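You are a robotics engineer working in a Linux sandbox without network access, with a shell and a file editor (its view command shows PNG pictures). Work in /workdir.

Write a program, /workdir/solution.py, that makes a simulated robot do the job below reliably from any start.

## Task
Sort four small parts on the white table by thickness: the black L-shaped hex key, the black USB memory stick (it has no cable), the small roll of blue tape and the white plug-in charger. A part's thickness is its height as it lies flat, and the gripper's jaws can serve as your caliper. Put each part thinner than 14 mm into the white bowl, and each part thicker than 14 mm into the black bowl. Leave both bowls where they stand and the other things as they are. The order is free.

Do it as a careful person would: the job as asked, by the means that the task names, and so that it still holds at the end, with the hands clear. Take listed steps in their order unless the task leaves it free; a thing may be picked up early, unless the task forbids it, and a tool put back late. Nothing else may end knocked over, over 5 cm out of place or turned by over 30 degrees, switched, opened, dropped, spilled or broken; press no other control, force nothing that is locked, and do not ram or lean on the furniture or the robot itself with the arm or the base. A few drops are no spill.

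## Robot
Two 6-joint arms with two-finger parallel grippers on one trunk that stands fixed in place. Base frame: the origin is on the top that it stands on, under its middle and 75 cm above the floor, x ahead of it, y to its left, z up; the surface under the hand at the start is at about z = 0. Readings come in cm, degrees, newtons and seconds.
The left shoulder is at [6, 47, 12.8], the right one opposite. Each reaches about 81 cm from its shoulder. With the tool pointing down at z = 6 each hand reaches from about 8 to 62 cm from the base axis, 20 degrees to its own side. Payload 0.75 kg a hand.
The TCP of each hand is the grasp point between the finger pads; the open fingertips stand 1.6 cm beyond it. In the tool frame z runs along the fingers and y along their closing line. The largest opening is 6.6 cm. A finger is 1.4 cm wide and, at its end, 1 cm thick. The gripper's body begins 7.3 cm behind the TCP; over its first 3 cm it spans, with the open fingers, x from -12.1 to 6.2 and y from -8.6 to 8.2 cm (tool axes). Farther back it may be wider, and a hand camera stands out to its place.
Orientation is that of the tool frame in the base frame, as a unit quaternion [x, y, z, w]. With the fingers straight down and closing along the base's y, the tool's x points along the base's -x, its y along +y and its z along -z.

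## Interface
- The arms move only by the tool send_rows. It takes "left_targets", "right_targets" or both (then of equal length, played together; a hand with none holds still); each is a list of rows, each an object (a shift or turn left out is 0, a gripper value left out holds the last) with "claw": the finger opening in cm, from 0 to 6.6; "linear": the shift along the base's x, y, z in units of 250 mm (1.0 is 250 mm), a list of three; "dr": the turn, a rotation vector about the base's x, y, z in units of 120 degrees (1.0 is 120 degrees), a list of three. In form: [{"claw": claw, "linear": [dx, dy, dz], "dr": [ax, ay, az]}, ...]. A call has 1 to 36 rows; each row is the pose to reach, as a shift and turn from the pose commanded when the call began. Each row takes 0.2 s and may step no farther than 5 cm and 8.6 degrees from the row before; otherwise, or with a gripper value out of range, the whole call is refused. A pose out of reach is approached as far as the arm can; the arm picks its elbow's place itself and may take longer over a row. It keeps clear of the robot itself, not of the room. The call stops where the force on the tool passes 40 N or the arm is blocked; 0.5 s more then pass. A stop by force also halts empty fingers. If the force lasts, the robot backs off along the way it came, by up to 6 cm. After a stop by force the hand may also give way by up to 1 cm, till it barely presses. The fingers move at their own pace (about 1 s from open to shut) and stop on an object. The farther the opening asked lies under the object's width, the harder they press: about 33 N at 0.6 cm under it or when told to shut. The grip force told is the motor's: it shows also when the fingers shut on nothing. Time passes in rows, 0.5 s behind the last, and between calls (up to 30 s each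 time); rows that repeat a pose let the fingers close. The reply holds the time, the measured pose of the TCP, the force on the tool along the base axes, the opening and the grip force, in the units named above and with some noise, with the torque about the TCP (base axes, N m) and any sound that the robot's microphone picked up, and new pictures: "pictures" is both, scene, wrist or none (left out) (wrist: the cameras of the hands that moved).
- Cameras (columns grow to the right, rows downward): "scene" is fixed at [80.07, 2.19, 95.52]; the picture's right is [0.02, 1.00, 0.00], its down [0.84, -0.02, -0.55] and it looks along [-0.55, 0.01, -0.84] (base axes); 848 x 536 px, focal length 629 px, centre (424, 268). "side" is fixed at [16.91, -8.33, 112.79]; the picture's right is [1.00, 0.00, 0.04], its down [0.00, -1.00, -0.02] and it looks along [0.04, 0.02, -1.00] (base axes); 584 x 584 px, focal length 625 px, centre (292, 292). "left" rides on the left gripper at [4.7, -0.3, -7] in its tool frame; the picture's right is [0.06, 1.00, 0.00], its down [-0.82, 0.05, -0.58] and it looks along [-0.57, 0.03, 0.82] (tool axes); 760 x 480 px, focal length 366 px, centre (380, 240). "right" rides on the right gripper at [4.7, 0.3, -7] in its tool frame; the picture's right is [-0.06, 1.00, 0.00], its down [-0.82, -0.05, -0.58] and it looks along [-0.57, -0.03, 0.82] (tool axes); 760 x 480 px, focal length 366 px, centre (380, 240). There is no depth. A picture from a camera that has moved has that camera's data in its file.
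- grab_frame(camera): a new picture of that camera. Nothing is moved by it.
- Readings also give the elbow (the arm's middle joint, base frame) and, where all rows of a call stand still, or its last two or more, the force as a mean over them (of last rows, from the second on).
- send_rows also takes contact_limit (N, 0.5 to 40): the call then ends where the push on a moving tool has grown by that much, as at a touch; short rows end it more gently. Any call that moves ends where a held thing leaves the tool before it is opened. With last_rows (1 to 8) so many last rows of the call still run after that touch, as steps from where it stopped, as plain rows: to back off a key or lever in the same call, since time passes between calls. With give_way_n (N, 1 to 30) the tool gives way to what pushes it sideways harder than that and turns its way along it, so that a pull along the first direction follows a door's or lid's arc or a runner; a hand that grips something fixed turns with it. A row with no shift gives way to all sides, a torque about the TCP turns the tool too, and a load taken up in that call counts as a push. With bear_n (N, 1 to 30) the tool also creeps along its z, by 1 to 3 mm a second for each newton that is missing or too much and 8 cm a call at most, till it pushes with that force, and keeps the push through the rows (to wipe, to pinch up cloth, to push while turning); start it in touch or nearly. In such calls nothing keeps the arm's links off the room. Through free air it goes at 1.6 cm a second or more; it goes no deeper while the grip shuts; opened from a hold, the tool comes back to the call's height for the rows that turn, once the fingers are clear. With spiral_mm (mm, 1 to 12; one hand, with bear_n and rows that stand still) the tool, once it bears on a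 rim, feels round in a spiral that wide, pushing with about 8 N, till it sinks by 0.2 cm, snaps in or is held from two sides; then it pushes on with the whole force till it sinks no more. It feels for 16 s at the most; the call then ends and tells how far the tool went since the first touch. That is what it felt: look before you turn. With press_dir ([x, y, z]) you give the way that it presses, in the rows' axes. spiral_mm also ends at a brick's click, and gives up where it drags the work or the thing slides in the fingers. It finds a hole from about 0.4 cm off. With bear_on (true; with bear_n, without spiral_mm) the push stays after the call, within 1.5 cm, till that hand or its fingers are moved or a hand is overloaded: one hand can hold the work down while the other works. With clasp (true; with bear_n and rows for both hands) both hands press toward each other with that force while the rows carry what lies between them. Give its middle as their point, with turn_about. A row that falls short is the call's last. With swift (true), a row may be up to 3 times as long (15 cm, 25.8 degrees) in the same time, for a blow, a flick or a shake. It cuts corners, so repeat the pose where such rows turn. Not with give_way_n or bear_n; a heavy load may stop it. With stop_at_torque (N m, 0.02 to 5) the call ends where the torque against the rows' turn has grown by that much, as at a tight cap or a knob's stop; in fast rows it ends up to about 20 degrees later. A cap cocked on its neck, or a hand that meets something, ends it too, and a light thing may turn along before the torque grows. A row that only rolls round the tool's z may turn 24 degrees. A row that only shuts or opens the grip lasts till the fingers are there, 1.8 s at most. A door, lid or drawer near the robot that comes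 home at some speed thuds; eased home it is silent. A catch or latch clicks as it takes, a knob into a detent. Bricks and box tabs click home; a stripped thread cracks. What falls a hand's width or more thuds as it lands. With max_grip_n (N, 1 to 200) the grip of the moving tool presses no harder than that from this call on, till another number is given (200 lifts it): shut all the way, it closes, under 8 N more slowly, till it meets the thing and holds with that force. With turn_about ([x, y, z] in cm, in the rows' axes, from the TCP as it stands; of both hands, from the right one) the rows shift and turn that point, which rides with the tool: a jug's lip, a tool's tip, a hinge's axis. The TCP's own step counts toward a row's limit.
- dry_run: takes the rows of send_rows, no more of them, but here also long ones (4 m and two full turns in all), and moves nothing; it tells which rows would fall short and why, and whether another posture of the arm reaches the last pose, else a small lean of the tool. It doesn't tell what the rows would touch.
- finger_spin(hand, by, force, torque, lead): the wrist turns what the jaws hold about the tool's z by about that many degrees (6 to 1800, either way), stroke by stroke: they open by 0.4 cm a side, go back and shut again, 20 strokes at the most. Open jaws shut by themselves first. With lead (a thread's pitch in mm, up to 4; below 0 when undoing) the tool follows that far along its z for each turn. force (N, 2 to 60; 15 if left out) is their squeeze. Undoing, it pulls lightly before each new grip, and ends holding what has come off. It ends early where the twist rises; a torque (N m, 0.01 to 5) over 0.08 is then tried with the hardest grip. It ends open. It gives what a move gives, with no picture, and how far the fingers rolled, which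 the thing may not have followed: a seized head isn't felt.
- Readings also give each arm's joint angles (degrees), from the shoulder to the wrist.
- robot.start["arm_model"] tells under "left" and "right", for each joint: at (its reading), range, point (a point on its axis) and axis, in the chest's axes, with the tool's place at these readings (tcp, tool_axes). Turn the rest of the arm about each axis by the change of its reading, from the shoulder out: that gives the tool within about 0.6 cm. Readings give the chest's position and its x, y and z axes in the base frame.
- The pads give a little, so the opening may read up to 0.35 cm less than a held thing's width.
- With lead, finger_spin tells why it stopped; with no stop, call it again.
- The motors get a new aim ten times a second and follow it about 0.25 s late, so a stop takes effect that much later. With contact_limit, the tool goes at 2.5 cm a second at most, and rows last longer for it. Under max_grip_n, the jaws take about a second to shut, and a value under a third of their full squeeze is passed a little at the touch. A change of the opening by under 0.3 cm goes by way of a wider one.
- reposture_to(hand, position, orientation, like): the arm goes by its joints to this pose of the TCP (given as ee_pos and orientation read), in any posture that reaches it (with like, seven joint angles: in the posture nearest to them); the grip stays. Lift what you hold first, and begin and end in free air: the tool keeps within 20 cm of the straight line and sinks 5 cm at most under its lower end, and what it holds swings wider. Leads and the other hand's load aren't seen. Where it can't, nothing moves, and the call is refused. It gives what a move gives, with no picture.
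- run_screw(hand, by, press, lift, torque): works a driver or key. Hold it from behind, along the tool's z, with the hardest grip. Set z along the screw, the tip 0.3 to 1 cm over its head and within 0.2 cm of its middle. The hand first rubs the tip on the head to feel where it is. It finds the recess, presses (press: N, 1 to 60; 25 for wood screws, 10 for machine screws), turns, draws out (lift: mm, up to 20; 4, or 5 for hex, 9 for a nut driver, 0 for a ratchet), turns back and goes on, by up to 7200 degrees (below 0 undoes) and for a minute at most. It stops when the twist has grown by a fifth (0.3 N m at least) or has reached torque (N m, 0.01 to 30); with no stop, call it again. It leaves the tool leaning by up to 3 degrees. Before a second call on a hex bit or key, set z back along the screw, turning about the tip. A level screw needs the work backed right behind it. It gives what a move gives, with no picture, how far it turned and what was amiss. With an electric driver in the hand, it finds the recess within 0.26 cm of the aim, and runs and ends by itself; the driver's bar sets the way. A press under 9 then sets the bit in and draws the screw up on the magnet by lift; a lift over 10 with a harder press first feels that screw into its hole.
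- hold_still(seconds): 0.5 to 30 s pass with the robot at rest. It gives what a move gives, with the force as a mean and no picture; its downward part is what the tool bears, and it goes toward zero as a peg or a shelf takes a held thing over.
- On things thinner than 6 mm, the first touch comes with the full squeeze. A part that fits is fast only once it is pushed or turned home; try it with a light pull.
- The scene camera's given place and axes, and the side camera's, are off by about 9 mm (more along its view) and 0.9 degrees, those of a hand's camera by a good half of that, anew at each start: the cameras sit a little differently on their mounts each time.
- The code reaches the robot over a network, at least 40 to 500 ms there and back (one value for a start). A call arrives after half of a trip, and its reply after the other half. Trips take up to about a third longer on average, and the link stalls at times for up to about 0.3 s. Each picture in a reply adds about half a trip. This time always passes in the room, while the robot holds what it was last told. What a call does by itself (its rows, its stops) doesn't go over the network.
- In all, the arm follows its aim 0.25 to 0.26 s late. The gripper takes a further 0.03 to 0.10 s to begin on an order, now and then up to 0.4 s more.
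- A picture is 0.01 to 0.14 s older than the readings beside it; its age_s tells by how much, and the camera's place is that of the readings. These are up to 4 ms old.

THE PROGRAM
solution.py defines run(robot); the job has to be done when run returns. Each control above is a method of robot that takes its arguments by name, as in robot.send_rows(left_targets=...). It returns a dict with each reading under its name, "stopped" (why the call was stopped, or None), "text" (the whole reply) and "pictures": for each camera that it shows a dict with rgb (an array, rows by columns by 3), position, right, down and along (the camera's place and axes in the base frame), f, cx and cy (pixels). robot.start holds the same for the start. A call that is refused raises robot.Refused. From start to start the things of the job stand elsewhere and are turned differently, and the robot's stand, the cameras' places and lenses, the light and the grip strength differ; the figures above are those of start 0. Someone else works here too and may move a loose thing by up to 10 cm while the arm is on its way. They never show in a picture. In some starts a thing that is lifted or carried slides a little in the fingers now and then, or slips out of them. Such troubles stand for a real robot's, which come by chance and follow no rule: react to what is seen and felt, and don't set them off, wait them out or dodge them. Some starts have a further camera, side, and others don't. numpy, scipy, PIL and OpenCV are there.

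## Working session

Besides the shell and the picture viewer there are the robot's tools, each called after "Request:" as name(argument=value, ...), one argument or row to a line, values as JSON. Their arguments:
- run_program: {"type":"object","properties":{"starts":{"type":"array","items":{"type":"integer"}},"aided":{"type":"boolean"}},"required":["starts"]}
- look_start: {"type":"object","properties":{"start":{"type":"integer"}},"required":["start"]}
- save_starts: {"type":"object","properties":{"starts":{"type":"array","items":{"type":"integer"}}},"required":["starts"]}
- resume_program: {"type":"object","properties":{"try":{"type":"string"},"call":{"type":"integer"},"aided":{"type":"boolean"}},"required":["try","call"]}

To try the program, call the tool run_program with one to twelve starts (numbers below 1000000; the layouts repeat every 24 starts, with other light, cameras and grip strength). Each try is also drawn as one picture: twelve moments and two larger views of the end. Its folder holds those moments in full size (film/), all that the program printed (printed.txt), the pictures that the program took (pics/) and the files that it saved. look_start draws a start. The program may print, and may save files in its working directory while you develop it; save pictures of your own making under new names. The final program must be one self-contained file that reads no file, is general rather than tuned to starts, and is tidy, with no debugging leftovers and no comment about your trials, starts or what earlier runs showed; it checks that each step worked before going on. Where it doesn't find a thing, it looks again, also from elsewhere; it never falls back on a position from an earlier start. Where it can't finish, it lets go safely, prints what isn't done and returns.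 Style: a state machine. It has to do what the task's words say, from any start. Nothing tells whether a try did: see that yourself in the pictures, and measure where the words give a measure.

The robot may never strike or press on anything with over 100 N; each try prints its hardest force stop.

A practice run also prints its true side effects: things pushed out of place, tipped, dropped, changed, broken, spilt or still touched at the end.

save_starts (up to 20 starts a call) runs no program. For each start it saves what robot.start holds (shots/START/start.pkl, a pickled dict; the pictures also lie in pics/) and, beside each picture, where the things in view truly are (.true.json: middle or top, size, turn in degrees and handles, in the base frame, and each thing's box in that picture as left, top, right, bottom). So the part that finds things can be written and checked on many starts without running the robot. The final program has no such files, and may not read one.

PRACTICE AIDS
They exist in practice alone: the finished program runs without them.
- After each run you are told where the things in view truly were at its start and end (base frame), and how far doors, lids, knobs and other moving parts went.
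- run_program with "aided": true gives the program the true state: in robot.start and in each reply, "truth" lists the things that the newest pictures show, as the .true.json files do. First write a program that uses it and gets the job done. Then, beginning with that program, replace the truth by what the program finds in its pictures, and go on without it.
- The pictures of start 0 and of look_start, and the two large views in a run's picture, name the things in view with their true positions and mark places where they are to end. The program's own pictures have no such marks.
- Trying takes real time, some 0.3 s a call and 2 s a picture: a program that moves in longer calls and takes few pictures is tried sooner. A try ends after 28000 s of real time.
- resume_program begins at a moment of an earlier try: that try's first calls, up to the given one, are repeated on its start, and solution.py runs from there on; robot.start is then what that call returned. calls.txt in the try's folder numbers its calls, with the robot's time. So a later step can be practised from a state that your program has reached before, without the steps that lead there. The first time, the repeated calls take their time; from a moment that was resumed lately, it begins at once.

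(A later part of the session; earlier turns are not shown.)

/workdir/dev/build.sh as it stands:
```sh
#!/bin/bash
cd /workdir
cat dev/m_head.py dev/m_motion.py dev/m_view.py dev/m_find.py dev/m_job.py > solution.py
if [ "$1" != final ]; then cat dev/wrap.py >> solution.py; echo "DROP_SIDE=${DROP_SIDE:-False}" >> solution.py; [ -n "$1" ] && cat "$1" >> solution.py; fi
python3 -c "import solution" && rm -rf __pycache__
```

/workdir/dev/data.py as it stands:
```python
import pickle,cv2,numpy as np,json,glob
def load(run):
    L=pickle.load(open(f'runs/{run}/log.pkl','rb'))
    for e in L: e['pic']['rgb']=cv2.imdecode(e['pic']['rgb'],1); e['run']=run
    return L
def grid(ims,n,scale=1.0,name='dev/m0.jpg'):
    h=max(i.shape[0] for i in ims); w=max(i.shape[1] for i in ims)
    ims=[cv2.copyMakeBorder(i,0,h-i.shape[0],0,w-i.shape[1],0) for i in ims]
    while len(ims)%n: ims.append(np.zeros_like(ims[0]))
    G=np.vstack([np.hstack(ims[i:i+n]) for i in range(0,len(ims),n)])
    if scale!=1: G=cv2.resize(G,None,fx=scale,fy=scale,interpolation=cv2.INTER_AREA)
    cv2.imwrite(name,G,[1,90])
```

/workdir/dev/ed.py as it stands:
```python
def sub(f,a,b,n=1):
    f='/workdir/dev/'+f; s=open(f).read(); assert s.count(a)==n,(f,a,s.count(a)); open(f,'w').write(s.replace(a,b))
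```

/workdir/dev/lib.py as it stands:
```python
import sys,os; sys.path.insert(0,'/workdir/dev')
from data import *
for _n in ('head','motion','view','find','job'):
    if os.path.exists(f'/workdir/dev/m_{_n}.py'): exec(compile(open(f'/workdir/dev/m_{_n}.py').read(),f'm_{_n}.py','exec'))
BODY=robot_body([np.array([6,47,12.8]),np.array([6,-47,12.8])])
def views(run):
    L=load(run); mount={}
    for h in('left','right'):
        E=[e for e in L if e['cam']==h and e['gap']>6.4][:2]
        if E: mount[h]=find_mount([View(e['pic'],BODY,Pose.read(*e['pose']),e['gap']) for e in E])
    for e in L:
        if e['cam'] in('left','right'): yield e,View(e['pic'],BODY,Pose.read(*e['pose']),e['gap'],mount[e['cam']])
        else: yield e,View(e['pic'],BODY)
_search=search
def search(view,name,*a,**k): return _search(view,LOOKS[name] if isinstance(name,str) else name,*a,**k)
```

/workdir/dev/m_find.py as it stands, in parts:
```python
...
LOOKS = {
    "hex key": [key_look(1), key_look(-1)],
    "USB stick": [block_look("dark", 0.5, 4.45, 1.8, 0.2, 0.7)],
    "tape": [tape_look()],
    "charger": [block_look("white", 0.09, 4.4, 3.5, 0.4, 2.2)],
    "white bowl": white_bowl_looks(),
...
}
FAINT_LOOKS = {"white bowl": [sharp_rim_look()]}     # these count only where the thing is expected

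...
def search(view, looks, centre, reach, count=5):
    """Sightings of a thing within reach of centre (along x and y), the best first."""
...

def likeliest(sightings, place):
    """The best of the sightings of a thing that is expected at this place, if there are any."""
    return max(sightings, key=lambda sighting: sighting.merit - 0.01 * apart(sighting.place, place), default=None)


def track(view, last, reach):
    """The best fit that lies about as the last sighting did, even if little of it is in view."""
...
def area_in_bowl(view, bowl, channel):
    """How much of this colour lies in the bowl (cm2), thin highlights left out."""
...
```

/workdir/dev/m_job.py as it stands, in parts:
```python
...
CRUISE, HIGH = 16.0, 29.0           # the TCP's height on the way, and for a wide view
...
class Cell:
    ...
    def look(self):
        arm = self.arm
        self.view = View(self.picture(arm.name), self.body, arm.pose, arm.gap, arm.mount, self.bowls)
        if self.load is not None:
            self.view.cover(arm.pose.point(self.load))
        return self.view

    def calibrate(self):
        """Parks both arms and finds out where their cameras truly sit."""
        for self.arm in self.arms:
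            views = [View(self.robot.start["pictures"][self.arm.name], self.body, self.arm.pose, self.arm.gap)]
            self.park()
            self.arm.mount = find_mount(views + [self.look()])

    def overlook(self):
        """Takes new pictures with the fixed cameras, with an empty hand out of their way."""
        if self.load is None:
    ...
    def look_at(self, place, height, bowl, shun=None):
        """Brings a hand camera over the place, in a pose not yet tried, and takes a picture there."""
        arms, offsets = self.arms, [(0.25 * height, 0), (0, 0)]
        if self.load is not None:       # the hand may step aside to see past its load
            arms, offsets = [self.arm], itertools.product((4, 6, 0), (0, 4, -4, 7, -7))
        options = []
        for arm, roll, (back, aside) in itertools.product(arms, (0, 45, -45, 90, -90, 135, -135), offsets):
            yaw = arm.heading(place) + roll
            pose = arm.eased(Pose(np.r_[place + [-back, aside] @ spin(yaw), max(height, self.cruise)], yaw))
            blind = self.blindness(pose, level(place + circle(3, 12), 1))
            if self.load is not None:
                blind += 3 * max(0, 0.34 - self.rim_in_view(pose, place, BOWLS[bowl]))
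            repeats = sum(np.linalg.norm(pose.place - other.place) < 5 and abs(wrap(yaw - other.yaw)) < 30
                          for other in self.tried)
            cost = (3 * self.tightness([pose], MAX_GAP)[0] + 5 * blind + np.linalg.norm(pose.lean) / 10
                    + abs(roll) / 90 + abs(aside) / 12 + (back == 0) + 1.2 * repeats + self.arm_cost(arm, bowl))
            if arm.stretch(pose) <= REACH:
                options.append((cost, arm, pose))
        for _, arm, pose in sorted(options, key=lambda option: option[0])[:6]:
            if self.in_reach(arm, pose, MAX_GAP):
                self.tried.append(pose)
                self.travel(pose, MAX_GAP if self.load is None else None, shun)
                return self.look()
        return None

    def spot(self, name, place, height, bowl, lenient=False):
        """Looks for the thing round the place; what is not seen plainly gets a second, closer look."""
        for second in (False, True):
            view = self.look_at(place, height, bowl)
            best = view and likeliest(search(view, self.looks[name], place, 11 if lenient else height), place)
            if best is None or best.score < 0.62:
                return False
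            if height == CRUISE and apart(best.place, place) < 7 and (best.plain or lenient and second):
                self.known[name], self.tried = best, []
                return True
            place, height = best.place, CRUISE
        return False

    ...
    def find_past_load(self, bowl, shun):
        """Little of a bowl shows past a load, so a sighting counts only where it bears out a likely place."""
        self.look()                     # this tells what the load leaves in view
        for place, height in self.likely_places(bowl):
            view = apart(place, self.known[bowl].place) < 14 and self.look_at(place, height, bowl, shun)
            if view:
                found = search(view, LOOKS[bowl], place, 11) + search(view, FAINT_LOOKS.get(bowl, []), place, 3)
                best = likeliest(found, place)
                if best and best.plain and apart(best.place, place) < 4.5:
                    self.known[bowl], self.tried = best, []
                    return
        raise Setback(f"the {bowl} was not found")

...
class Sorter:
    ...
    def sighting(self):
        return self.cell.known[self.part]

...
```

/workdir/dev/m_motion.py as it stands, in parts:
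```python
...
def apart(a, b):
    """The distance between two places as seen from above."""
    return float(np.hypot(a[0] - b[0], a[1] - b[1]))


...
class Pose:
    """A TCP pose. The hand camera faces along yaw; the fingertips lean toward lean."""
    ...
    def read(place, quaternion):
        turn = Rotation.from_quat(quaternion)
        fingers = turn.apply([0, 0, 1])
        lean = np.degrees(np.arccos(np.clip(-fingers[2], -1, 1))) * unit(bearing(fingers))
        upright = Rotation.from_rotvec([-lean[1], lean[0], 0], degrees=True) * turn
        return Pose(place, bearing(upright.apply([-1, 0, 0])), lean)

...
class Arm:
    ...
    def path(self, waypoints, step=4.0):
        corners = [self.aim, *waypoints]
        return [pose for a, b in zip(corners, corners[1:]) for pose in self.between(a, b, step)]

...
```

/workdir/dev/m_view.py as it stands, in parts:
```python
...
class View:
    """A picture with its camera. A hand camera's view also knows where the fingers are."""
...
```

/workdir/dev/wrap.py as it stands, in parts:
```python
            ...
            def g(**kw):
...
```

```bash
cd /workdir; cat > /tmp/t9.py <<'EOF'
import sys,glob; sys.path.insert(0,'/workdir/dev')
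from lib import *
from lib import _search
rows=[]
for d in sorted(glob.glob('runs/03[167]_*'))+sorted(glob.glob('runs/*_start128')):
    for e in load(d[5:]):
        if e['cam'] in('left','right') and e['load'] is None and e['tag'] in('confirm','survey') and e['i']>3 and (e['tag']=='survey' or e['part'] in('USB stick','hex key')):
            P=Pose.read(*e['pose']); b=np.array(e['truth']['cereal bowl']['centre'][:2])
            if apart(P.place,b)>10: continue
            v=View(e['pic'],BODY,P,e['gap'],e['mount'])
            f=likeliest(_search(v,LOOKS['white bowl'],b,11),b); g=likeliest(_search(v,FAINT_LOOKS['white bowl'],b,3),b)
            s=lambda x:'%.2f s%.2f %s'%(x.score,x.seen,(x.place-b).round(1)) if x else '-'
            rows.append((f.score if f else 0,g.score if g else 0,apart(f.place,g.place) if f and g else 0))
            if not f or f.score<.82 or P.place[2]>22 or not g or g.score<.75: print(d[5:],e['i'],e['tag'],'z%.0f'%P.place[2],s(f),'|',s(g),'| area %.1f'%area_in_bowl(v,g or f,'dark'))
rows=np.array(rows); print(len(rows),np.percentile(rows,[5,50,95,100],axis=0).round(2))
EOF
OMP_NUM_THREADS=1 python3 /tmp/t9.py
```

```text
031_start128 4 survey z16 0.93 s0.77 [-0.5  0.7] | 0.71 s0.83 [-0.1  0.8] | area 0.0
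031_start128 23 confirm z15 0.94 s0.69 [-0.5  0.9] | 0.73 s0.75 [-0.2  0.9] | area 6.7
031_start128 56 confirm z15 1.00 s0.67 [-0.6  1. ] | 0.41 s0.79 [3.1 2.3] | area 10.6
036_start149 32 confirm z15 0.80 s0.78 [ 0.7 -0.2] | 0.98 s0.79 [ 0.7 -0.5] | area 13.3
036_start150 4 survey z16 0.69 s0.80 [0.  0.7] | 0.95 s0.78 [-0.3  0.6] | area 0.0
036_start150 5 survey z16 0.46 s0.80 [0.2 0.8] | 0.68 s0.76 [-0.4  0.5] | area 0.0
036_start150 6 survey z28 0.70 s1.00 [-0.1  0.9] | 0.99 s1.00 [-0.4  0.8] | area 0.0
036_start150 7 survey z17 0.80 s0.83 [0.  0.5] | 0.96 s0.77 [-0.3  0.6] | area 0.0
036_start150 40 confirm z15 0.67 s0.77 [-0.1  0.6] | 0.97 s0.77 [-0.3  0.5] | area 6.6
036_start150 41 confirm z16 0.58 s0.42 [ 2.4 -9.5] | 0.62 s0.76 [-0.4  0.5] | area 6.8
036_start150 42 confirm z28 0.69 s1.00 [-0.1  0.9] | 0.97 s1.00 [-0.5  0.8] | area 6.7
036_start150 43 confirm z17 0.53 s0.83 [0.1 0.5] | 0.73 s0.77 [-0.4  0.6] | area 7.1
036_start150 46 confirm z16 0.70 s0.76 [-0.2  0.6] | 0.99 s0.78 [-0.2  0.5] | area 8.2
036_start150 47 confirm z15 0.75 s0.77 [-0.1  0.4] | 0.98 s0.75 [-0.3  0.7] | area 8.3
036_start150 53 confirm z15 0.67 s0.78 [-0.1  0.6] | 0.97 s0.75 [-0.3  0.5] | area 15.4
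036_start150 54 confirm z16 0.67 s0.42 [ 2.4 -9.4] | 0.69 s0.76 [-0.2  0.4] | area 15.4
036_start150 55 confirm z28 0.67 s1.00 [-0.1  0.9] | 0.97 s1.00 [-0.5  0.7] | area 15.3
036_start150 56 confirm z17 0.76 s0.83 [0.  0.5] | 0.95 s0.77 [-0.3  0.6] | area 17.1
037_start150 4 survey z16 0.64 s0.81 [-0.   0.6] | 0.84 s0.78 [-0.3  0.5] | area 0.0
037_start150 5 survey z16 0.45 s0.80 [0.1 0.8] | 0.68 s0.76 [-0.3  0.5] | area 0.0
037_start150 6 survey z28 0.73 s1.00 [-0.1  0.9] | 0.99 s1.00 [-0.4  0.8] | area 0.0
037_start150 7 survey z16 0.80 s0.83 [-0.   0.5] | 0.96 s0.78 [-0.3  0.6] | area 0.0
037_start150 29 confirm z15 0.69 s0.77 [-0.1  0.6] | 0.96 s0.79 [-0.3  0.5] | area 6.5
037_start150 30 confirm z16 0.52 s0.79 [-0.   0.8] | 0.68 s0.78 [-0.4  0.5] | area 7.0
037_start150 31 confirm z28 0.55 s1.00 [-0.1  0.9] | 0.87 s1.00 [-0.5  0.7] | area 6.4
037_start150 41 confirm z15 0.71 s0.74 [-0.1  0.6] | 0.99 s0.73 [-0.3  0.5] | area 14.9
037_start150 42 confirm z16 0.59 s0.78 [-0.1  0.7] | 0.71 s0.77 [-0.4  0.5] | area 15.0
037_start150 43 confirm z28 1.00 s1.00 [-0.2  0.9] | 0.99 s1.00 [-0.5  0.8] | area 14.9
037_start150 44 confirm z17 0.74 s0.79 [0.  0.6] | 0.89 s0.77 [-0.3  0.6] | area 16.0
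030_start128 4 survey z16 0.95 s0.75 [-0.6  0.6] | 0.61 s0.83 [-0.2  1. ] | area 0.0
030_start128 30 confirm z15 0.94 s0.65 [-0.7  0.7] | 0.65 s0.78 [-0.2  0.9] | area 0.0
030_start128 62 confirm z15 0.90 s0.81 [0.2 1. ] | 0.54 s0.71 [-0.2  0.9] | area 9.8
031_start128 4 survey z16 0.93 s0.77 [-0.5  0.7] | 0.71 s0.83 [-0.1  0.8] | area 0.0
031_start128 23 confirm z15 0.94 s0.69 [-0.5  0.9] | 0.73 s0.75 [-0.2  0.9] | area 6.7
031_start128 56 confirm z15 1.00 s0.67 [-0.6  1. ] | 0.41 s0.79 [3.1 2.3] | area 10.6
032_start128 4 survey z16 0.95 s0.75 [-0.6  0.6] | 0.61 s0.83 [-0.2  0.9] | area 0.0
032_start128 42 confirm z15 0.97 s0.71 [-0.6  0.6] | 0.73 s0.77 [-0.2  0.9] | area 7.7
032_start128 50 confirm z15 1.00 s0.71 [-0.6  0.7] | 0.73 s0.77 [-0.2  0.9] | area 13.4
138 [[ 0.63  0.67  0.06]
 [ 0.97  1.    0.23]
 [ 1.    1.    0.53]
 [ 1.    1.   10.38]]
```

```bash
cd /workdir; cat dev/ev_fixed.py; cat > /tmp/t10.py <<'EOF'
import sys,glob; sys.path.insert(0,'/workdir/dev')
from lib import *
from lib import _search
rows=[]
for d in sorted(glob.glob('runs/03[0167]_*')):
    for e in load(d[5:]):
        if e['cam'] in('left','right') and e['load'] is None and 'dinner plate' in e['truth']:
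            P=Pose.read(*e['pose']); b=np.array(e['truth']['dinner plate']['centre'][:2])
            if apart(P.place,b)>(27 if P.place[2]>20 else 22): continue
            v=View(e['pic'],BODY,P,e['gap'],e['mount'])
            g=likeliest(_search(v,FAINT_LOOKS['white bowl'],(b+P.place[:2]*.25)/1.25,8),b)
            if g: print(d[5:],e['i'],e['tag'],'z%.0f d%.0f'%(P.place[2],apart(P.place,b)),'%.2f s%.2f %s'%(g.score,g.seen,(g.place-b).round(1)))
print(e['truth']['dinner plate'])
EOF
OMP_NUM_THREADS=1 python3 /tmp/t10.py | tail -40
```

```text
from lib import *
import time
N={'hex key':'hex key','USB stick':'usb stick','tape':'insulating tape','charger':'usb charger','white bowl':'cereal bowl','black bowl':'takeout bowl'}
def tpos(n,t):
    c=np.array(t['centre'][:2]); off={'hex key':[0,-1.5],'USB stick':[-.65,0],'charger':[-.75,0]}.get(n,[0,0])
    return c+np.array(off)@spin(t['yaw'])
if __name__=='__main__':
  res={n:[] for n in N}; t0=time.time()
  kinds=sys.argv[3].split(',') if len(sys.argv)>3 else list(N)
  for s in range(int(sys.argv[1]),int(sys.argv[2])):
    st=pickle.load(open(f'shots/{s}/start.pkl','rb'))
    T={t['name']:t for c in('scene','side') for t in json.load(open(f'shots/{s}/pics/000_{c}.true.json'))['things']}
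    for c in('scene','side'):
        v=View(st['pictures'][c],BODY)
        for n in kinds:
            S=search(v,n,(29,-2),(35,48))
            p=tpos(n,T[N[n]]); good=[x for x in S if np.linalg.norm(x.place-p)<5]; bad=[x for x in S if np.linalg.norm(x.place-p)>=5]
            res[n].append((s,c,good[0].score if good else 0,bad[0].score if bad else 0,np.linalg.norm(good[0].place-p) if good else 0,bad[0].place.round() if bad else None))
  print(time.time()-t0)
  for n in kinds:
    r=res[n]; g=np.array([x[2] for x in r]); b=np.array([x[3] for x in r]); e=np.array([x[4] for x in r])
    print(n,'true',np.percentile(g,[0,10,25,50]).round(2),'false',np.percentile(b,[50,75,90,100]).round(2),'err',np.percentile(e,[50,90,100]).round(1))
    print('   ',[(x[0],x[1],round(x[2],2),round(x[3],2),x[5].tolist() if x[5] is not None else None) for x in r if x[2]<x[3]+.05 or x[2]<.6])
030_start120 1 survey z28 d23 0.88 s1.00 [-4.3  0.3]
030_start122 1 survey z28 d27 0.70 s0.77 [-6.1  0.4]
030_start127 1 survey z28 d27 0.65 s1.00 [-7.  -2.7]
031_start120 1 survey z28 d23 0.86 s1.00 [-4.3  0.3]
031_start130 1 survey z28 d27 0.79 s1.00 [-5.1 -1.4]
031_start134 1 survey z28 d25 0.92 s1.00 [-3.5 -1.1]
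031_start135 1 survey z28 d25 0.96 s0.70 [-4.8  1.6]
031_start138 1 survey z28 d20 0.72 s0.99 [-5.4  0.7]
036_start148 1 survey z28 d25 0.72 s1.00 [-4.  -0.3]
036_start149 1 survey z28 d24 0.51 s1.00 [-5.4 -3.9]
036_start154 1 survey z28 d26 0.68 s1.00 [-5.4 -2.1]
036_start168 1 survey z28 d24 0.87 s1.00 [-4.3  1.7]
037_start158 1 survey z28 d25 0.84 s1.00 [-3.8 -0.2]
037_start159 1 survey z28 d25 0.87 s0.74 [-5.   0.7]
037_start162 1 survey z28 d20 0.65 s0.95 [-4.5  1.3]
037_start163 1 survey z28 d20 0.51 s0.82 [-6.9 -1.4]
037_start164 1 survey z28 d24 0.75 s0.78 [-4.9 -0.4]
037_start166 1 survey z28 d26 0.75 s1.00 [-5.2 -0.7]
{'name': 'dinner plate', 'centre': [64.0, -40.0, 1.3], 'size': [27.0, 26.6, 2.5], 'yaw': 0.0, 'tilt': 0, 'foot_top_z': [0.0, 2.5]}
```

```bash
cd /workdir/dev; cat > /tmp/e5.py <<'EOF'
import sys; sys.path.insert(0,'/workdir/dev')
from ed import sub
sub('m_job.py','''    def spot(self, name, place, height, bowl, lenient=False):''','''    def sight(self, name, place, reach, expected):
        """The likeliest sighting in the latest view; a faint likeness counts only where the thing is expected."""
        found = search(self.view, self.looks[name], place, reach)
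        if expected and name in FAINT_LOOKS:
            found += search(self.view, FAINT_LOOKS[name], place, 3)
        return max(found, key=lambda sighting: sighting.merit - 0.01 * apart(sighting.place, place), default=None)

    def spot(self, name, place, height, bowl, lenient=False):''')
sub('m_job.py','''            view = self.look_at(place, height, bowl)
            best = view and likeliest(search(view, self.looks[name], place, 11 if lenient else height), place)
            if best is None''','''            if not self.look_at(place, height, bowl):
                return False
            best = self.sight(name, place, 11 if lenient else height, expected=height == CRUISE and not second)
            if best is None''')
sub('m_job.py','''            view = apart(place, self.known[bowl].place) < 14 and self.look_at(place, height, bowl, shun)
            if view:
                found = search(view, LOOKS[bowl], place, 11) + search(view, FAINT_LOOKS.get(bowl, []), place, 3)
                best = likeliest(found, place)
''','''            if apart(place, self.known[bowl].place) < 14 and self.look_at(place, height, bowl, shun):
                best = self.sight(bowl, place, 11, expected=True)
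''')
sub('m_job.py','''                return self.look()
        return None
''','''                self.look()
                return True
        return False
''')
sub('m_job.py','''"""Brings a hand camera over the place, in a pose not yet tried, and takes a picture there."""''','''"""Takes a picture of the place from a pose not yet tried; tells whether a hand could get there."""''')
sub('m_find.py','''def likeliest(sightings, place):
    """The best of the sightings of a thing that is expected at this place, if there are any."""
    return max(sightings, key=lambda sighting: sighting.merit - 0.01 * apart(sighting.place, place), default=None)


''','')
sub('m_find.py','     # these count only where the thing is expected','')
EOF
python3 /tmp/e5.py; cat >> lib.py <<'EOF'
def likeliest(sightings, place):
    return max(sightings, key=lambda sighting: sighting.merit - 0.01 * apart(sighting.place, place), default=None)
EOF
cd ..; dev/build.sh; sed -n 215,305p dev/m_job.py
```

```text
        distance = apart(arm.shoulder, self.known[bowl].place) if bowl in self.known else 0
        return 0.15 * max(0, distance - 52) + 12 * (distance > FARTHEST) + 0.5 * (arm is not self.arm)

    def look_at(self, place, height, bowl, shun=None):
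        """Takes a picture of the place from a pose not yet tried; tells whether a hand could get there."""
        arms, offsets = self.arms, [(0.25 * height, 0), (0, 0)]
        if self.load is not None:       # the hand may step aside to see past its load
            arms, offsets = [self.arm], itertools.product((4, 6, 0), (0, 4, -4, 7, -7))
        options = []
        for arm, roll, (back, aside) in itertools.product(arms, (0, 45, -45, 90, -90, 135, -135), offsets):
            yaw = arm.heading(place) + roll
            pose = arm.eased(Pose(np.r_[place + [-back, aside] @ spin(yaw), max(height, self.cruise)], yaw))
            blind = self.blindness(pose, level(place + circle(3, 12), 1))
            if self.load is not None:
                blind += 3 * max(0, 0.34 - self.rim_in_view(pose, place, BOWLS[bowl]))
            repeats = sum(np.linalg.norm(pose.place - other.place) < 5 and abs(wrap(yaw - other.yaw)) < 30
                          for other in self.tried)
            cost = (3 * self.tightness([pose], MAX_GAP)[0] + 5 * blind + np.linalg.norm(pose.lean) / 10
                    + abs(roll) / 90 + abs(aside) / 12 + (back == 0) + 1.2 * repeats + self.arm_cost(arm, bowl))
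            if arm.stretch(pose) <= REACH:
                options.append((cost, arm, pose))
        for _, arm, pose in sorted(options, key=lambda option: option[0])[:6]:
            if self.in_reach(arm, pose, MAX_GAP):
                self.tried.append(pose)
                self.travel(pose, MAX_GAP if self.load is None else None, shun)
                self.look()
                return True
        return False

    def sight(self, name, place, reach, expected):
        """The likeliest sighting in the latest view; a faint likeness counts only where the thing is expected."""
        found = search(self.view, self.looks[name], place, reach)
        if expected and name in FAINT_LOOKS:
            found += search(self.view, FAINT_LOOKS[name], place, 3)
        return max(found, key=lambda sighting: sighting.merit - 0.01 * apart(sighting.place, place), default=None)

    def spot(self, name, place, height, bowl, lenient=False):
        """Looks for the thing round the place; what is not seen plainly gets a second, closer look."""
        for second in (False, True):
            if not self.look_at(place, height, bowl):
                return False
            best = self.sight(name, place, 11 if lenient else height, expected=height == CRUISE and not second)
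            if best is None or best.score < 0.62:
                return False
            if height == CRUISE and apart(best.place, place) < 7 and (best.plain or lenient and second):
                self.known[name], self.tried = best, []
                return True
            place, height = best.place, CRUISE
        return False

    def likely_places(self, name):
        """Where to look and from what height: where the thing was last, then at fresh leads."""
        if name in self.known:
            yield self.known[name].place, CRUISE
            yield self.known[name].place, HIGH
        self.overlook()
        for lead in self.leads(name)[:4]:
            yield lead.place, CRUISE

    def find(self, name, bowl):
        """Finds the thing with an empty hand's camera; bowl is where the hand has to go afterwards.

        After the likely places come the bowls' rims, which hide a part from the fixed cameras, a second
        look where it was, and at last the whole table.
        """
        last = [self.known[name].place] if name in self.known else []
        if any(self.spot(name, place, height, bowl) for place, height in self.likely_places(name)):
            return
        rims = [spot for each in self.bowls if name in PARTS for spot in each.centre + circle(each.top + 1, 6)]
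        for place in sorted(last + rims, key=lambda spot: apart(spot, (last + [MIDDLE])[0])):
            if self.spot(name, place, CRUISE, bowl, lenient=True):
                return
        for y, x in itertools.product((-34, -14, 8, 30), (14, 32, 50)):
            if self.spot(name, np.array([x, y], float), HIGH, bowl):
                return
        if name in PARTS:
            self.known.pop(name, None)
        raise Setback(f"the {name} was not found")

    def find_past_load(self, bowl, shun):
        """Little of a bowl shows past a load, so a sighting counts only where it bears out a likely place."""
        self.look()                     # this tells what the load leaves in view
        for place, height in self.likely_places(bowl):
            if apart(place, self.known[bowl].place) < 14 and self.look_at(place, height, bowl, shun):
                best = self.sight(bowl, place, 11, expected=True)
                if best and best.plain and apart(best.place, place) < 4.5:
                    self.known[bowl], self.tried = best, []
                    return
        raise Setback(f"the {bowl} was not found")

    def note_bowls(self, part):
```

Request:
run_program(
  starts=[150,170,171,172,173,174,175,176,177,178,179,180],
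  aided=true,
)

```text
start 150: the program ran to its end; ended at 274 s after 219 calls; force stops 0; side effects: none; picture: runs/038_start150/film.png
truly, at the start (base frame, cm): usb stick middle [22.4, -8.5, 0.5], turned -151.0 degrees; cereal bowl middle [40.8, -18.5, 3.4], turned 0.0 degrees; usb charger middle [18.0, 15.3, 1.2], turned 169.0 degrees; takeout bowl middle [52.0, 8.6, 3.5], turned -20.0 degrees; insulating tape middle [31.9, -0.2, 1.0], turned 118.0 degrees; hex key middle [13.6, -18.2, 0.3], turned 11.0 degrees; banana middle [44.5, 24.2, 1.6]; chilli middle [40.9, 32.8, 0.9], turned 0.0 degrees; marker pen middle [35.1, -38.0, 0.9], turned 0.0 degrees; onion middle [56.1, -20.0, 3.9], turned 10.0 degrees; raisin bagel middle [41.0, 44.3, 1.9]; paper cup middle [70.1, -18.0, 5.6], turned 0.0 degrees
truly, at the end (base frame, cm): usb stick middle [40.5, -18.7, 1.3], turned -140.0 degrees; cereal bowl middle [40.8, -18.5, 3.4], turned 0.0 degrees; usb charger middle [50.9, 10.8, 1.6], turned 145.0 degrees; takeout bowl middle [51.9, 9.0, 3.5], turned -21.0 degrees; insulating tape middle [51.1, 10.0, 3.8], turned 157.0 degrees; hex key middle [39.8, -17.9, 2.7], turned 53.0 degrees; potato middle [29.9, 55.9, 2.6], turned 70.0 degrees; raisin bagel middle [41.0, 44.3, 1.9]; marker pen middle [35.1, -38.0, 0.9], turned 0.0 degrees; chilli middle [40.9, 32.8, 0.9], turned 0.0 degrees; wide usb plug middle [24.6, 68.8, 0.3], turned -140.0 degrees; banana middle [44.5, 24.2, 1.6]; dinner plate middle [63.1, -40.0, 1.3], turned 0.0 degrees
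charger: 23 mm thick, for the black bowl
tape: 18 mm thick, for the black bowl
USB stick: 9 mm thick, for the white bowl
hex key: 5 mm thick, for the white bowl
all four parts are sorted
cpu 30 pics 35

start 170: the program ran to its end; ended at 279 s after 222 calls; force stops 0; side effects: none; picture: runs/038_start170/film.png
truly, at the start (base frame, cm): usb stick middle [11.8, -1.9, 0.5], turned 73.0 degrees; cereal bowl middle [24.9, -14.2, 3.4], turned 73.0 degrees; usb charger middle [13.5, 18.6, 1.2], turned -159.0 degrees; takeout bowl middle [40.2, 8.3, 3.5], turned -3.0 degrees; insulating tape middle [10.5, 7.3, 1.0], turned -120.0 degrees; hex key middle [10.5, -19.4, 0.3], turned -91.0 degrees; onion middle [49.2, -20.0, 3.9], turned 10.0 degrees; marker pen middle [28.2, -38.0, 0.9], turned 0.0 degrees; banana middle [44.5, 24.2, 1.6]; chilli middle [40.9, 32.8, 0.9], turned 0.0 degrees; paper cup middle [63.2, -18.0, 5.6], turned 0.0 degrees; dinner plate middle [56.2, -40.0, 1.3], turned 0.0 degrees
truly, at the end (base frame, cm): usb stick middle [24.6, -13.7, 1.3], turned 63.0 degrees; cereal bowl middle [24.9, -14.2, 3.4], turned 73.0 degrees; usb charger middle [40.8, 7.8, 1.6], turned -47.0 degrees; takeout bowl middle [40.2, 8.3, 3.5], turned -3.0 degrees; insulating tape middle [40.5, 8.5, 3.8], turned -76.0 degrees; hex key middle [25.1, -15.3, 2.6], turned -136.0 degrees; potato middle [29.9, 55.9, 2.6], turned 70.0 degrees; marker pen middle [28.2, -38.0, 0.9], turned 0.0 degrees; raisin bagel middle [41.0, 44.3, 1.9]; chilli middle [40.9, 32.8, 0.9], turned 0.0 degrees; wide usb plug middle [24.6, 68.8, 0.3], turned -140.0 degrees; banana middle [44.5, 24.2, 1.6]; dinner plate middle [56.2, -40.0, 1.3], turned 0.0 degrees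; onion middle [49.2, -20.0, 3.9], turned 10.0 degrees
charger: 24 mm thick, for the black bowl
tape: 19 mm thick, for the black bowl
USB stick: 10 mm thick, for the white bowl
hex key: 5 mm thick, for the white bowl
all four parts are sorted
cpu 31 pics 35

start 171: the program ran to its end; ended at 315 s after 229 calls; force stops 0; side effects: none; picture: runs/038_start171/film.png
truly, at the start (base frame, cm): usb stick middle [12.4, -19.0, 0.5], turned 71.0 degrees; cereal bowl middle [34.2, -29.0, 3.4], turned 59.0 degrees; usb charger middle [13.3, 5.2, 1.2], turned 19.0 degrees; takeout bowl middle [43.0, 7.8, 3.5], turned 14.0 degrees; insulating tape middle [24.2, 0.1, 1.0], turned -118.0 degrees; hex key middle [13.6, -27.7, 0.3], turned -150.0 degrees; raisin bagel middle [41.0, 44.3, 1.9]; marker pen middle [32.0, -41.6, 0.9], turned 0.0 degrees; potato middle [29.9, 55.9, 2.6], turned 70.0 degrees; chilli middle [40.9, 32.8, 0.9], turned 0.0 degrees; onion middle [53.0, -23.6, 3.9], turned 10.0 degrees; banana middle [44.5, 24.2, 1.6]; dinner plate middle [60.0, -43.6, 1.3], turned 0.0 degrees; paper cup middle [67.0, -21.6, 5.6], turned 0.0 degrees; long usb cable middle [53.8, 77.0, 0.2]
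truly, at the end (base frame, cm): usb stick middle [34.7, -28.9, 1.3], turned 33.0 degrees; cereal bowl middle [34.2, -29.0, 3.4], turned 59.0 degrees; usb charger middle [44.8, 7.3, 1.6], turned -44.0 degrees; takeout bowl middle [43.0, 7.8, 3.5], turned 14.0 degrees; insulating tape middle [43.5, 8.0, 3.8], turned -95.0 degrees; hex key middle [34.8, -29.6, 2.6], turned -153.0 degrees; potato middle [29.9, 55.9, 2.6], turned 70.0 degrees; marker pen middle [32.0, -41.6, 0.9], turned 0.0 degrees; raisin bagel middle [41.0, 44.3, 1.9]; chilli middle [40.9, 32.8, 0.9], turned 0.0 degrees; wide usb plug middle [24.6, 68.8, 0.3], turned -140.0 degrees; banana middle [44.5, 24.2, 1.6]; dinner plate middle [60.0, -43.6, 1.3], turned 0.0 degrees; onion middle [53.0, -23.6, 3.9], turned 10.0 degrees
charger: 24 mm thick, for the black bowl
tape: 19 mm thick, for the black bowl
approach: the USB stick is no longer in sight
USB stick: 8 mm thick, for the white bowl
hex key: 5 mm thick, for the white bowl
all four parts are sorted
cpu 29 pics 39

start 172: the program ran to its end; ended at 331 s after 244 calls; force stops 0; side effects: none; picture: runs/038_start172/film.png
truly, at the start (base frame, cm): usb stick middle [13.3, -18.6, 0.5], turned 100.0 degrees; cereal bowl middle [31.2, -25.8, 3.4], turned 87.0 degrees; usb charger middle [14.0, 0.4, 1.2], turned 137.0 degrees; takeout bowl middle [43.6, -2.1, 3.5], turned 99.0 degrees; insulating tape middle [18.6, -8.9, 1.0], turned 69.0 degrees; hex key middle [11.8, -35.1, 0.3], turned 14.0 degrees; potato middle [29.9, 50.9, 2.6], turned 70.0 degrees; raisin bagel middle [41.0, 39.3, 1.9]; marker pen middle [27.2, -43.0, 0.9], turned 0.0 degrees; wide usb plug middle [24.6, 63.8, 0.3], turned -140.0 degrees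; chilli middle [40.9, 27.8, 0.9], turned 0.0 degrees; onion middle [48.2, -25.0, 3.9], turned 10.0 degrees; banana middle [44.5, 19.2, 1.6]; dinner plate middle [55.2, -45.0, 1.3], turned 0.0 degrees
truly, at the end (base frame, cm): usb stick middle [31.5, -25.4, 1.3], turned 39.0 degrees; cereal bowl middle [31.2, -25.8, 3.4], turned 87.0 degrees; usb charger middle [43.8, -1.6, 1.6], turned 51.0 degrees; takeout bowl middle [43.6, -2.1, 3.5], turned 99.0 degrees; insulating tape middle [43.4, -2.2, 3.8], turned 49.0 degrees; hex key middle [31.3, -25.2, 2.7], turned 26.0 degrees; potato middle [29.9, 50.9, 2.6], turned 70.0 degrees; marker pen middle [27.2, -43.0, 0.9], turned 0.0 degrees; raisin bagel middle [41.0, 39.3, 1.9]; wide usb plug middle [24.6, 63.8, 0.3], turned -140.0 degrees; chilli middle [40.9, 27.8, 0.9], turned 0.0 degrees; dinner plate middle [55.2, -45.0, 1.3], turned 0.0 degrees; onion middle [48.2, -25.0, 3.9], turned 10.0 degrees; banana middle [44.5, 19.2, 1.6]; cross screwdriver middle [31.0, 81.0, 1.5], turned 8.0 degrees; long usb cable middle [53.8, 72.0, 0.2]
charger: 24 mm thick, for the black bowl
tape: 19 mm thick, for the black bowl
USB stick: 9 mm thick, for the white bowl
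hex key: 4 mm thick, for the white bowl
seize: the hex key slipped out
recover: a move ended early: stopped in row 2 (right hand): the held thing left the tool; the commanded pose is now the measured one
the hex key does not show in the white bowl
all four parts are sorted
cpu 31 pics 39

start 173: the program ran to its end; ended at 301 s after 233 calls; force stops 0; side effects: none; picture: runs/038_start173/film.png
truly, at the start (base frame, cm): usb stick middle [18.5, -14.9, 0.5], turned -95.0 degrees; cereal bowl middle [30.8, -14.0, 3.4], turned 0.0 degrees; usb charger middle [9.1, 7.9, 1.2], turned -40.0 degrees; takeout bowl middle [39.0, 8.7, 3.5], turned -151.0 degrees; insulating tape middle [9.6, -5.1, 1.0], turned 85.0 degrees; hex key middle [17.0, -32.0, 0.3], turned -167.0 degrees; raisin bagel middle [41.0, 44.3, 1.9]; potato middle [29.9, 55.9, 2.6], turned 70.0 degrees; onion middle [45.8, -20.0, 3.9], turned 10.0 degrees; marker pen middle [24.8, -38.0, 0.9], turned 0.0 degrees; chilli middle [40.9, 32.8, 0.9], turned 0.0 degrees; banana middle [44.5, 24.2, 1.6]; dinner plate middle [52.8, -40.0, 1.3], turned 0.0 degrees; paper cup middle [59.8, -18.0, 5.6], turned 0.0 degrees; wide usb plug middle [24.6, 68.8, 0.3], turned -140.0 degrees; long usb cable middle [53.8, 77.0, 0.2]
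truly, at the end (base frame, cm): usb stick middle [30.9, -14.5, 1.3], turned -128.0 degrees; cereal bowl middle [30.8, -14.0, 3.4], turned 0.0 degrees; usb charger middle [39.5, 8.2, 1.6], turned -49.0 degrees; takeout bowl middle [39.0, 8.7, 3.5], turned -151.0 degrees; insulating tape middle [38.6, 9.0, 3.8], turned 132.0 degrees; hex key middle [32.2, -14.3, 2.8], turned -105.0 degrees; potato middle [29.9, 55.9, 2.6], turned 70.0 degrees; raisin bagel middle [41.0, 44.3, 1.9]; marker pen middle [24.8, -38.0, 0.9], turned 0.0 degrees; chilli middle [40.9, 32.8, 0.9], turned 0.0 degrees; dinner plate middle [52.8, -40.0, 1.3], turned 0.0 degrees; wide usb plug middle [24.6, 68.8, 0.3], turned -140.0 degrees; banana middle [44.5, 24.2, 1.6]; onion middle [45.8, -20.0, 3.9], turned 10.0 degrees
charger: 24 mm thick, for the black bowl
approach: the tape is no longer in sight
tape: 19 mm thick, for the black bowl
USB stick: 9 mm thick, for the white bowl
hex key: 4 mm thick, for the white bowl
all four parts are sorted
cpu 29 pics 39

start 174: the program ran to its end; ended at 283 s after 220 calls; force stops 0; side effects: none; picture: runs/038_start174/film.png
truly, at the start (base frame, cm): usb stick middle [22.4, -8.5, 0.5], turned -151.0 degrees; cereal bowl middle [40.8, -18.5, 3.4], turned 0.0 degrees; usb charger middle [18.0, 15.3, 1.2], turned 169.0 degrees; takeout bowl middle [52.0, 8.6, 3.5], turned -20.0 degrees; insulating tape middle [31.9, -0.2, 1.0], turned 118.0 degrees; hex key middle [13.6, -18.2, 0.3], turned 11.0 degrees; marker pen middle [35.1, -38.0, 0.9], turned 0.0 degrees; banana middle [44.5, 24.2, 1.6]; onion middle [56.1, -20.0, 3.9], turned 10.0 degrees; chilli middle [40.9, 32.8, 0.9], turned 0.0 degrees; dinner plate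 middle [63.1, -40.0, 1.3], turned 0.0 degrees; paper cup middle [70.1, -18.0, 5.6], turned 0.0 degrees; raisin bagel middle [41.0, 44.3, 1.9]
truly, at the end (base frame, cm): usb stick middle [40.6, -18.8, 1.3], turned -142.0 degrees; cereal bowl middle [40.8, -18.5, 3.4], turned 0.0 degrees; usb charger middle [50.7, 11.3, 1.6], turned 138.0 degrees; takeout bowl middle [51.8, 9.4, 3.5], turned -26.0 degrees; insulating tape middle [52.3, 10.5, 3.8], turned 129.0 degrees; hex key middle [40.2, -18.2, 2.6], turned 37.0 degrees; potato middle [29.9, 55.9, 2.6], turned 70.0 degrees; raisin bagel middle [41.0, 44.3, 1.9]; marker pen middle [35.1, -38.0, 0.9], turned 0.0 degrees; chilli middle [40.9, 32.8, 0.9], turned 0.0 degrees; wide usb plug middle [24.6, 68.8, 0.3], turned -140.0 degrees; banana middle [44.5, 24.2, 1.6]; dinner plate middle [63.1, -40.0, 1.3], turned 0.0 degrees
charger: 22 mm thick, for the black bowl
tape: 18 mm thick, for the black bowl
USB stick: 9 mm thick, for the white bowl
hex key: 5 mm thick, for the white bowl
all four parts are sorted
cpu 28 pics 35

start 175: the program ran to its end; ended at 324 s after 280 calls; force stops 0; side effects: none; picture: runs/038_start175/film.png
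truly, at the start (base frame, cm): usb stick middle [9.9, -2.5, 0.5], turned 90.0 degrees; cereal bowl middle [28.3, -15.4, 3.4], turned 96.0 degrees; usb charger middle [22.6, 16.3, 1.2], turned -11.0 degrees; takeout bowl middle [39.1, 7.4, 3.5], turned -81.0 degrees; insulating tape middle [16.9, 3.9, 1.0], turned -75.0 degrees; hex key middle [15.5, -21.3, 0.3], turned 72.0 degrees; onion middle [49.3, -20.0, 3.9], turned 10.0 degrees; banana middle [44.5, 24.2, 1.6]; marker pen middle [28.3, -38.0, 0.9], turned 0.0 degrees; chilli middle [40.9, 32.8, 0.9], turned 0.0 degrees; paper cup middle [63.3, -18.0, 5.6], turned 0.0 degrees; dinner plate middle [56.3, -40.0, 1.3], turned 0.0 degrees; raisin bagel middle [41.0, 44.3, 1.9]
truly, at the end (base frame, cm): usb stick middle [28.7, -15.4, 1.3], turned 54.0 degrees; cereal bowl middle [28.3, -15.4, 3.4], turned 96.0 degrees; usb charger middle [39.4, 7.6, 1.6], turned -52.0 degrees; takeout bowl middle [39.1, 7.4, 3.5], turned -81.0 degrees; insulating tape middle [38.9, 8.1, 3.8], turned -67.0 degrees; hex key middle [27.2, -14.8, 2.8], turned 67.0 degrees; potato middle [29.9, 55.9, 2.6], turned 70.0 degrees; marker pen middle [28.3, -38.0, 0.9], turned 0.0 degrees; raisin bagel middle [41.0, 44.3, 1.9]; chilli middle [40.9, 32.8, 0.9], turned 0.0 degrees; dinner plate middle [56.3, -40.0, 1.3], turned 0.0 degrees; banana middle [44.5, 24.2, 1.6]; onion middle [49.3, -20.0, 3.9], turned 10.0 degrees
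feel_top: the fingertips met nothing
charger: 23 mm thick, for the black bowl
tape: 19 mm thick, for the black bowl
USB stick: 8 mm thick, for the white bowl
hex key: 4 mm thick, for the white bowl
seize: the hex key slipped out
recover: a move ended early: stopped in row 2 (right hand): the held thing left the tool; the commanded pose is now the measured one
the hex key does not show in the white bowl
all four parts are sorted
cpu 32 pics 43

start 176: the program ran to its end; ended at 279 s after 224 calls; force stops 0; side effects: none; picture: runs/038_start176/film.png
truly, at the start (base frame, cm): usb stick middle [12.3, -14.6, 0.5], turned -167.0 degrees; cereal bowl middle [37.8, -15.2, 3.4], turned -178.0 degrees; usb charger middle [21.2, 6.3, 1.2], turned -76.0 degrees; takeout bowl middle [38.8, 8.6, 3.5], turned 2.0 degrees; insulating tape middle [12.2, -6.3, 1.0], turned -10.0 degrees; hex key middle [25.8, -35.1, 0.3], turned 169.0 degrees; marker pen middle [32.0, -41.5, 0.9], turned 0.0 degrees; onion middle [53.0, -23.5, 3.9], turned 10.0 degrees; dinner plate middle [60.0, -43.5, 1.3], turned 0.0 degrees; banana middle [44.5, 24.2, 1.6]; paper cup middle [67.0, -21.5, 5.6], turned 0.0 degrees; chilli middle [40.9, 32.8, 0.9], turned 0.0 degrees
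truly, at the end (base frame, cm): usb stick middle [37.4, -15.2, 1.3], turned -131.0 degrees; cereal bowl middle [37.8, -15.2, 3.4], turned -178.0 degrees; usb charger middle [40.0, 8.6, 1.6], turned -51.0 degrees; takeout bowl middle [38.9, 8.7, 3.5], turned 2.0 degrees; insulating tape middle [40.4, 9.6, 3.8], turned -9.0 degrees; hex key middle [38.8, -15.3, 2.7], turned -115.0 degrees; potato middle [29.9, 55.9, 2.6], turned 70.0 degrees; marker pen middle [32.0, -41.5, 0.9], turned 0.0 degrees; raisin bagel middle [41.0, 44.3, 1.9]; chilli middle [40.9, 32.8, 0.9], turned 0.0 degrees; banana middle [44.5, 24.2, 1.6]; dinner plate middle [60.0, -43.5, 1.3], turned 0.0 degrees; onion middle [53.0, -23.5, 3.9], turned 10.0 degrees
charger: 23 mm thick, for the black bowl
tape: 19 mm thick, for the black bowl
USB stick: 8 mm thick, for the white bowl
hex key: 5 mm thick, for the white bowl
all four parts are sorted
cpu 32 pics 35

start 177: the program ran to its end; ended at 326 s after 234 calls; force stops 0; side effects: none; picture: runs/038_start177/film.png
truly, at the start (base frame, cm): usb stick middle [18.1, -25.0, 0.5], turned -77.0 degrees; cereal bowl middle [38.1, -17.1, 3.4], turned 85.0 degrees; usb charger middle [19.8, 4.8, 1.2], turned -162.0 degrees; takeout bowl middle [39.2, 8.4, 3.5], turned -72.0 degrees; insulating tape middle [17.0, -2.4, 1.0], turned 177.0 degrees; hex key middle [26.9, -33.9, 0.3], turned -153.0 degrees; marker pen middle [32.0, -42.5, 0.9], turned 0.0 degrees; onion middle [53.0, -24.5, 3.9], turned 10.0 degrees; dinner plate middle [60.0, -44.5, 1.3], turned 0.0 degrees; banana middle [44.5, 24.2, 1.6]; paper cup middle [67.0, -22.5, 5.6], turned 0.0 degrees; chilli middle [40.9, 32.8, 0.9], turned 0.0 degrees
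truly, at the end (base frame, cm): usb stick middle [37.4, -17.0, 1.3], turned -134.0 degrees; cereal bowl middle [38.1, -17.1, 3.4], turned 85.0 degrees; usb charger middle [38.5, 9.7, 1.6], turned 125.0 degrees; takeout bowl middle [39.2, 8.4, 3.5], turned -72.0 degrees; insulating tape middle [38.7, 9.6, 3.8], turned -165.0 degrees; hex key middle [39.0, -17.2, 2.6], turned -125.0 degrees; marker pen middle [32.0, -42.5, 0.9], turned 0.0 degrees; potato middle [29.9, 55.9, 2.6], turned 70.0 degrees; raisin bagel middle [41.0, 44.3, 1.9]; chilli middle [40.9, 32.8, 0.9], turned 0.0 degrees; banana middle [44.5, 24.2, 1.6]; dinner plate middle [60.0, -44.5, 1.3], turned 0.0 degrees; onion middle [53.0, -24.5, 3.9], turned 10.0 degrees
charger: 24 mm thick, for the black bowl
tape: 18 mm thick, for the black bowl
USB stick: 8 mm thick, for the white bowl
hex key: 5 mm thick, for the white bowl
all four parts are sorted
cpu 36 pics 37

start 178: the program ran to its end; ended at 347 s after 219 calls; force stops 0; side effects: none; picture: runs/038_start178/film.png
truly, at the start (base frame, cm): usb stick middle [6.5, -17.2, 0.5], turned 46.0 degrees; cereal bowl middle [26.3, -28.5, 3.4], turned 87.0 degrees; usb charger middle [8.4, 6.7, 1.2], turned 103.0 degrees; takeout bowl middle [44.6, 2.4, 3.5], turned 22.0 degrees; insulating tape middle [14.1, -5.8, 1.0], turned -98.0 degrees; hex key middle [6.0, -29.2, 0.3], turned 141.0 degrees; potato middle [29.9, 50.9, 2.6], turned 70.0 degrees; raisin bagel middle [41.0, 39.3, 1.9]; marker pen middle [28.6, -43.0, 0.9], turned 0.0 degrees; wide usb plug middle [24.6, 63.8, 0.3], turned -140.0 degrees; chilli middle [40.9, 27.8, 0.9], turned 0.0 degrees; onion middle [49.6, -25.0, 3.9], turned 10.0 degrees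; banana middle [44.5, 19.2, 1.6]; dinner plate middle [56.6, -45.0, 1.3], turned 0.0 degrees
truly, at the end (base frame, cm): usb stick middle [26.7, -28.8, 1.3], turned 38.0 degrees; cereal bowl middle [26.3, -28.5, 3.4], turned 87.0 degrees; usb charger middle [42.7, 3.3, 1.6], turned 125.0 degrees; takeout bowl middle [44.6, 2.4, 3.5], turned 22.0 degrees; insulating tape middle [44.1, 2.2, 3.8], turned -76.0 degrees; hex key middle [26.7, -29.2, 2.6], turned 56.0 degrees; potato middle [29.9, 50.9, 2.6], turned 70.0 degrees; marker pen middle [28.6, -43.0, 0.9], turned 0.0 degrees; raisin bagel middle [41.0, 39.3, 1.9]; wide usb plug middle [24.6, 63.8, 0.3], turned -140.0 degrees; chilli middle [40.9, 27.8, 0.9], turned 0.0 degrees; dinner plate middle [56.6, -45.0, 1.3], turned 0.0 degrees; onion middle [49.6, -25.0, 3.9], turned 10.0 degrees; banana middle [44.5, 19.2, 1.6]; cross screwdriver middle [31.0, 81.0, 1.5], turned 8.0 degrees; long usb cable middle [53.8, 72.0, 0.2]
charger: 23 mm thick, for the black bowl
tape: 18 mm thick, for the black bowl
USB stick: 9 mm thick, for the white bowl
hex key: 5 mm thick, for the white bowl
all four parts are sorted
cpu 30 pics 35

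start 179: the program ran to its end; ended at 313 s after 238 calls; force stops 0; side effects: none; picture: runs/038_start179/film.png
truly, at the start (base frame, cm): usb stick middle [12.4, -9.3, 0.5], turned -11.0 degrees; cereal bowl middle [40.8, -14.0, 3.4], turned 0.0 degrees; usb charger middle [22.7, 16.7, 1.2], turned 133.0 degrees; takeout bowl middle [53.9, 10.5, 3.5], turned 178.0 degrees; insulating tape middle [14.0, 0.2, 1.0], turned -4.0 degrees; hex key middle [16.6, -18.2, 0.3], turned -1.0 degrees; banana middle [44.5, 24.2, 1.6]; onion middle [55.8, -20.0, 3.9], turned 10.0 degrees; chilli middle [40.9, 32.8, 0.9], turned 0.0 degrees; marker pen middle [34.8, -38.0, 0.9], turned 0.0 degrees; raisin bagel middle [41.0, 44.3, 1.9]; paper cup middle [69.8, -18.0, 5.6], turned 0.0 degrees
truly, at the end (base frame, cm): usb stick middle [41.3, -14.1, 1.3], turned 39.0 degrees; cereal bowl middle [40.8, -14.0, 3.4], turned 0.0 degrees; usb charger middle [52.7, 9.4, 1.6], turned -37.0 degrees; takeout bowl middle [53.6, 10.4, 3.5], turned 178.0 degrees; insulating tape middle [55.8, 11.0, 2.8], turned 62.0 degrees; hex key middle [40.5, -13.5, 2.6], turned 27.0 degrees; potato middle [29.9, 55.9, 2.6], turned 70.0 degrees; raisin bagel middle [41.0, 44.3, 1.9]; marker pen middle [34.8, -38.0, 0.9], turned 0.0 degrees; chilli middle [40.9, 32.8, 0.9], turned 0.0 degrees; wide usb plug middle [24.6, 68.8, 0.3], turned -140.0 degrees; banana middle [44.5, 24.2, 1.6]; dinner plate middle [62.8, -40.0, 1.3], turned 0.0 degrees; onion middle [55.8, -20.0, 3.9], turned 10.0 degrees
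approach: the charger is no longer in sight
charger: 23 mm thick, for the black bowl
tape: 19 mm thick, for the black bowl
USB stick: 9 mm thick, for the white bowl
hex key: 5 mm thick, for the white bowl
all four parts are sorted
cpu 37 pics 40

start 180: the program ran to its end; ended at 275 s after 231 calls; force stops 0; side effects: none; picture: runs/038_start180/film.png
truly, at the start (base frame, cm): usb stick middle [22.2, -12.9, 0.5], turned -62.0 degrees; cereal bowl middle [44.0, -15.2, 3.4], turned -3.0 degrees; usb charger middle [22.6, 10.5, 1.2], turned 15.0 degrees; takeout bowl middle [47.3, 10.2, 3.5], turned -165.0 degrees; insulating tape middle [27.0, -0.2, 1.0], turned -1.0 degrees; hex key middle [35.4, -29.5, 0.3], turned 111.0 degrees; marker pen middle [37.8, -38.0, 0.9], turned 0.0 degrees; banana middle [44.5, 24.2, 1.6]; onion middle [58.8, -20.0, 3.9], turned 10.0 degrees; chilli middle [40.9, 32.8, 0.9], turned 0.0 degrees
truly, at the end (base frame, cm): usb stick middle [43.4, -15.0, 1.3], turned -139.0 degrees; cereal bowl middle [44.0, -15.2, 3.4], turned -3.0 degrees; usb charger middle [46.5, 9.9, 1.6], turned 136.0 degrees; takeout bowl middle [47.3, 10.1, 3.5], turned -165.0 degrees; insulating tape middle [47.1, 9.6, 3.8], turned 19.0 degrees; hex key middle [44.4, -16.6, 3.6], turned 47.0 degrees; potato middle [29.9, 55.9, 2.6], turned 70.0 degrees; raisin bagel middle [41.0, 44.3, 1.9]; marker pen middle [37.8, -38.0, 0.9], turned 0.0 degrees; chilli middle [40.9, 32.8, 0.9], turned 0.0 degrees; banana middle [44.5, 24.2, 1.6]
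truly, parts that move: clamp jaw slides from -27 (shut) to 30 (open) mm: -0.8 at the start, -0.8 to -0.8 on the way, -0.8 at the end; clamp release lever turns from 0 (shut) to 20 (open) degrees: -0 at the start, -0 to -0 on the way, -0 at the end
approach: the charger is no longer in sight
charger: 23 mm thick, for the black bowl
tape: 19 mm thick, for the black bowl
USB stick: 9 mm thick, for the white bowl
hex key: 5 mm thick, for the white bowl
all four parts are sorted
cpu 26 pics 39
```

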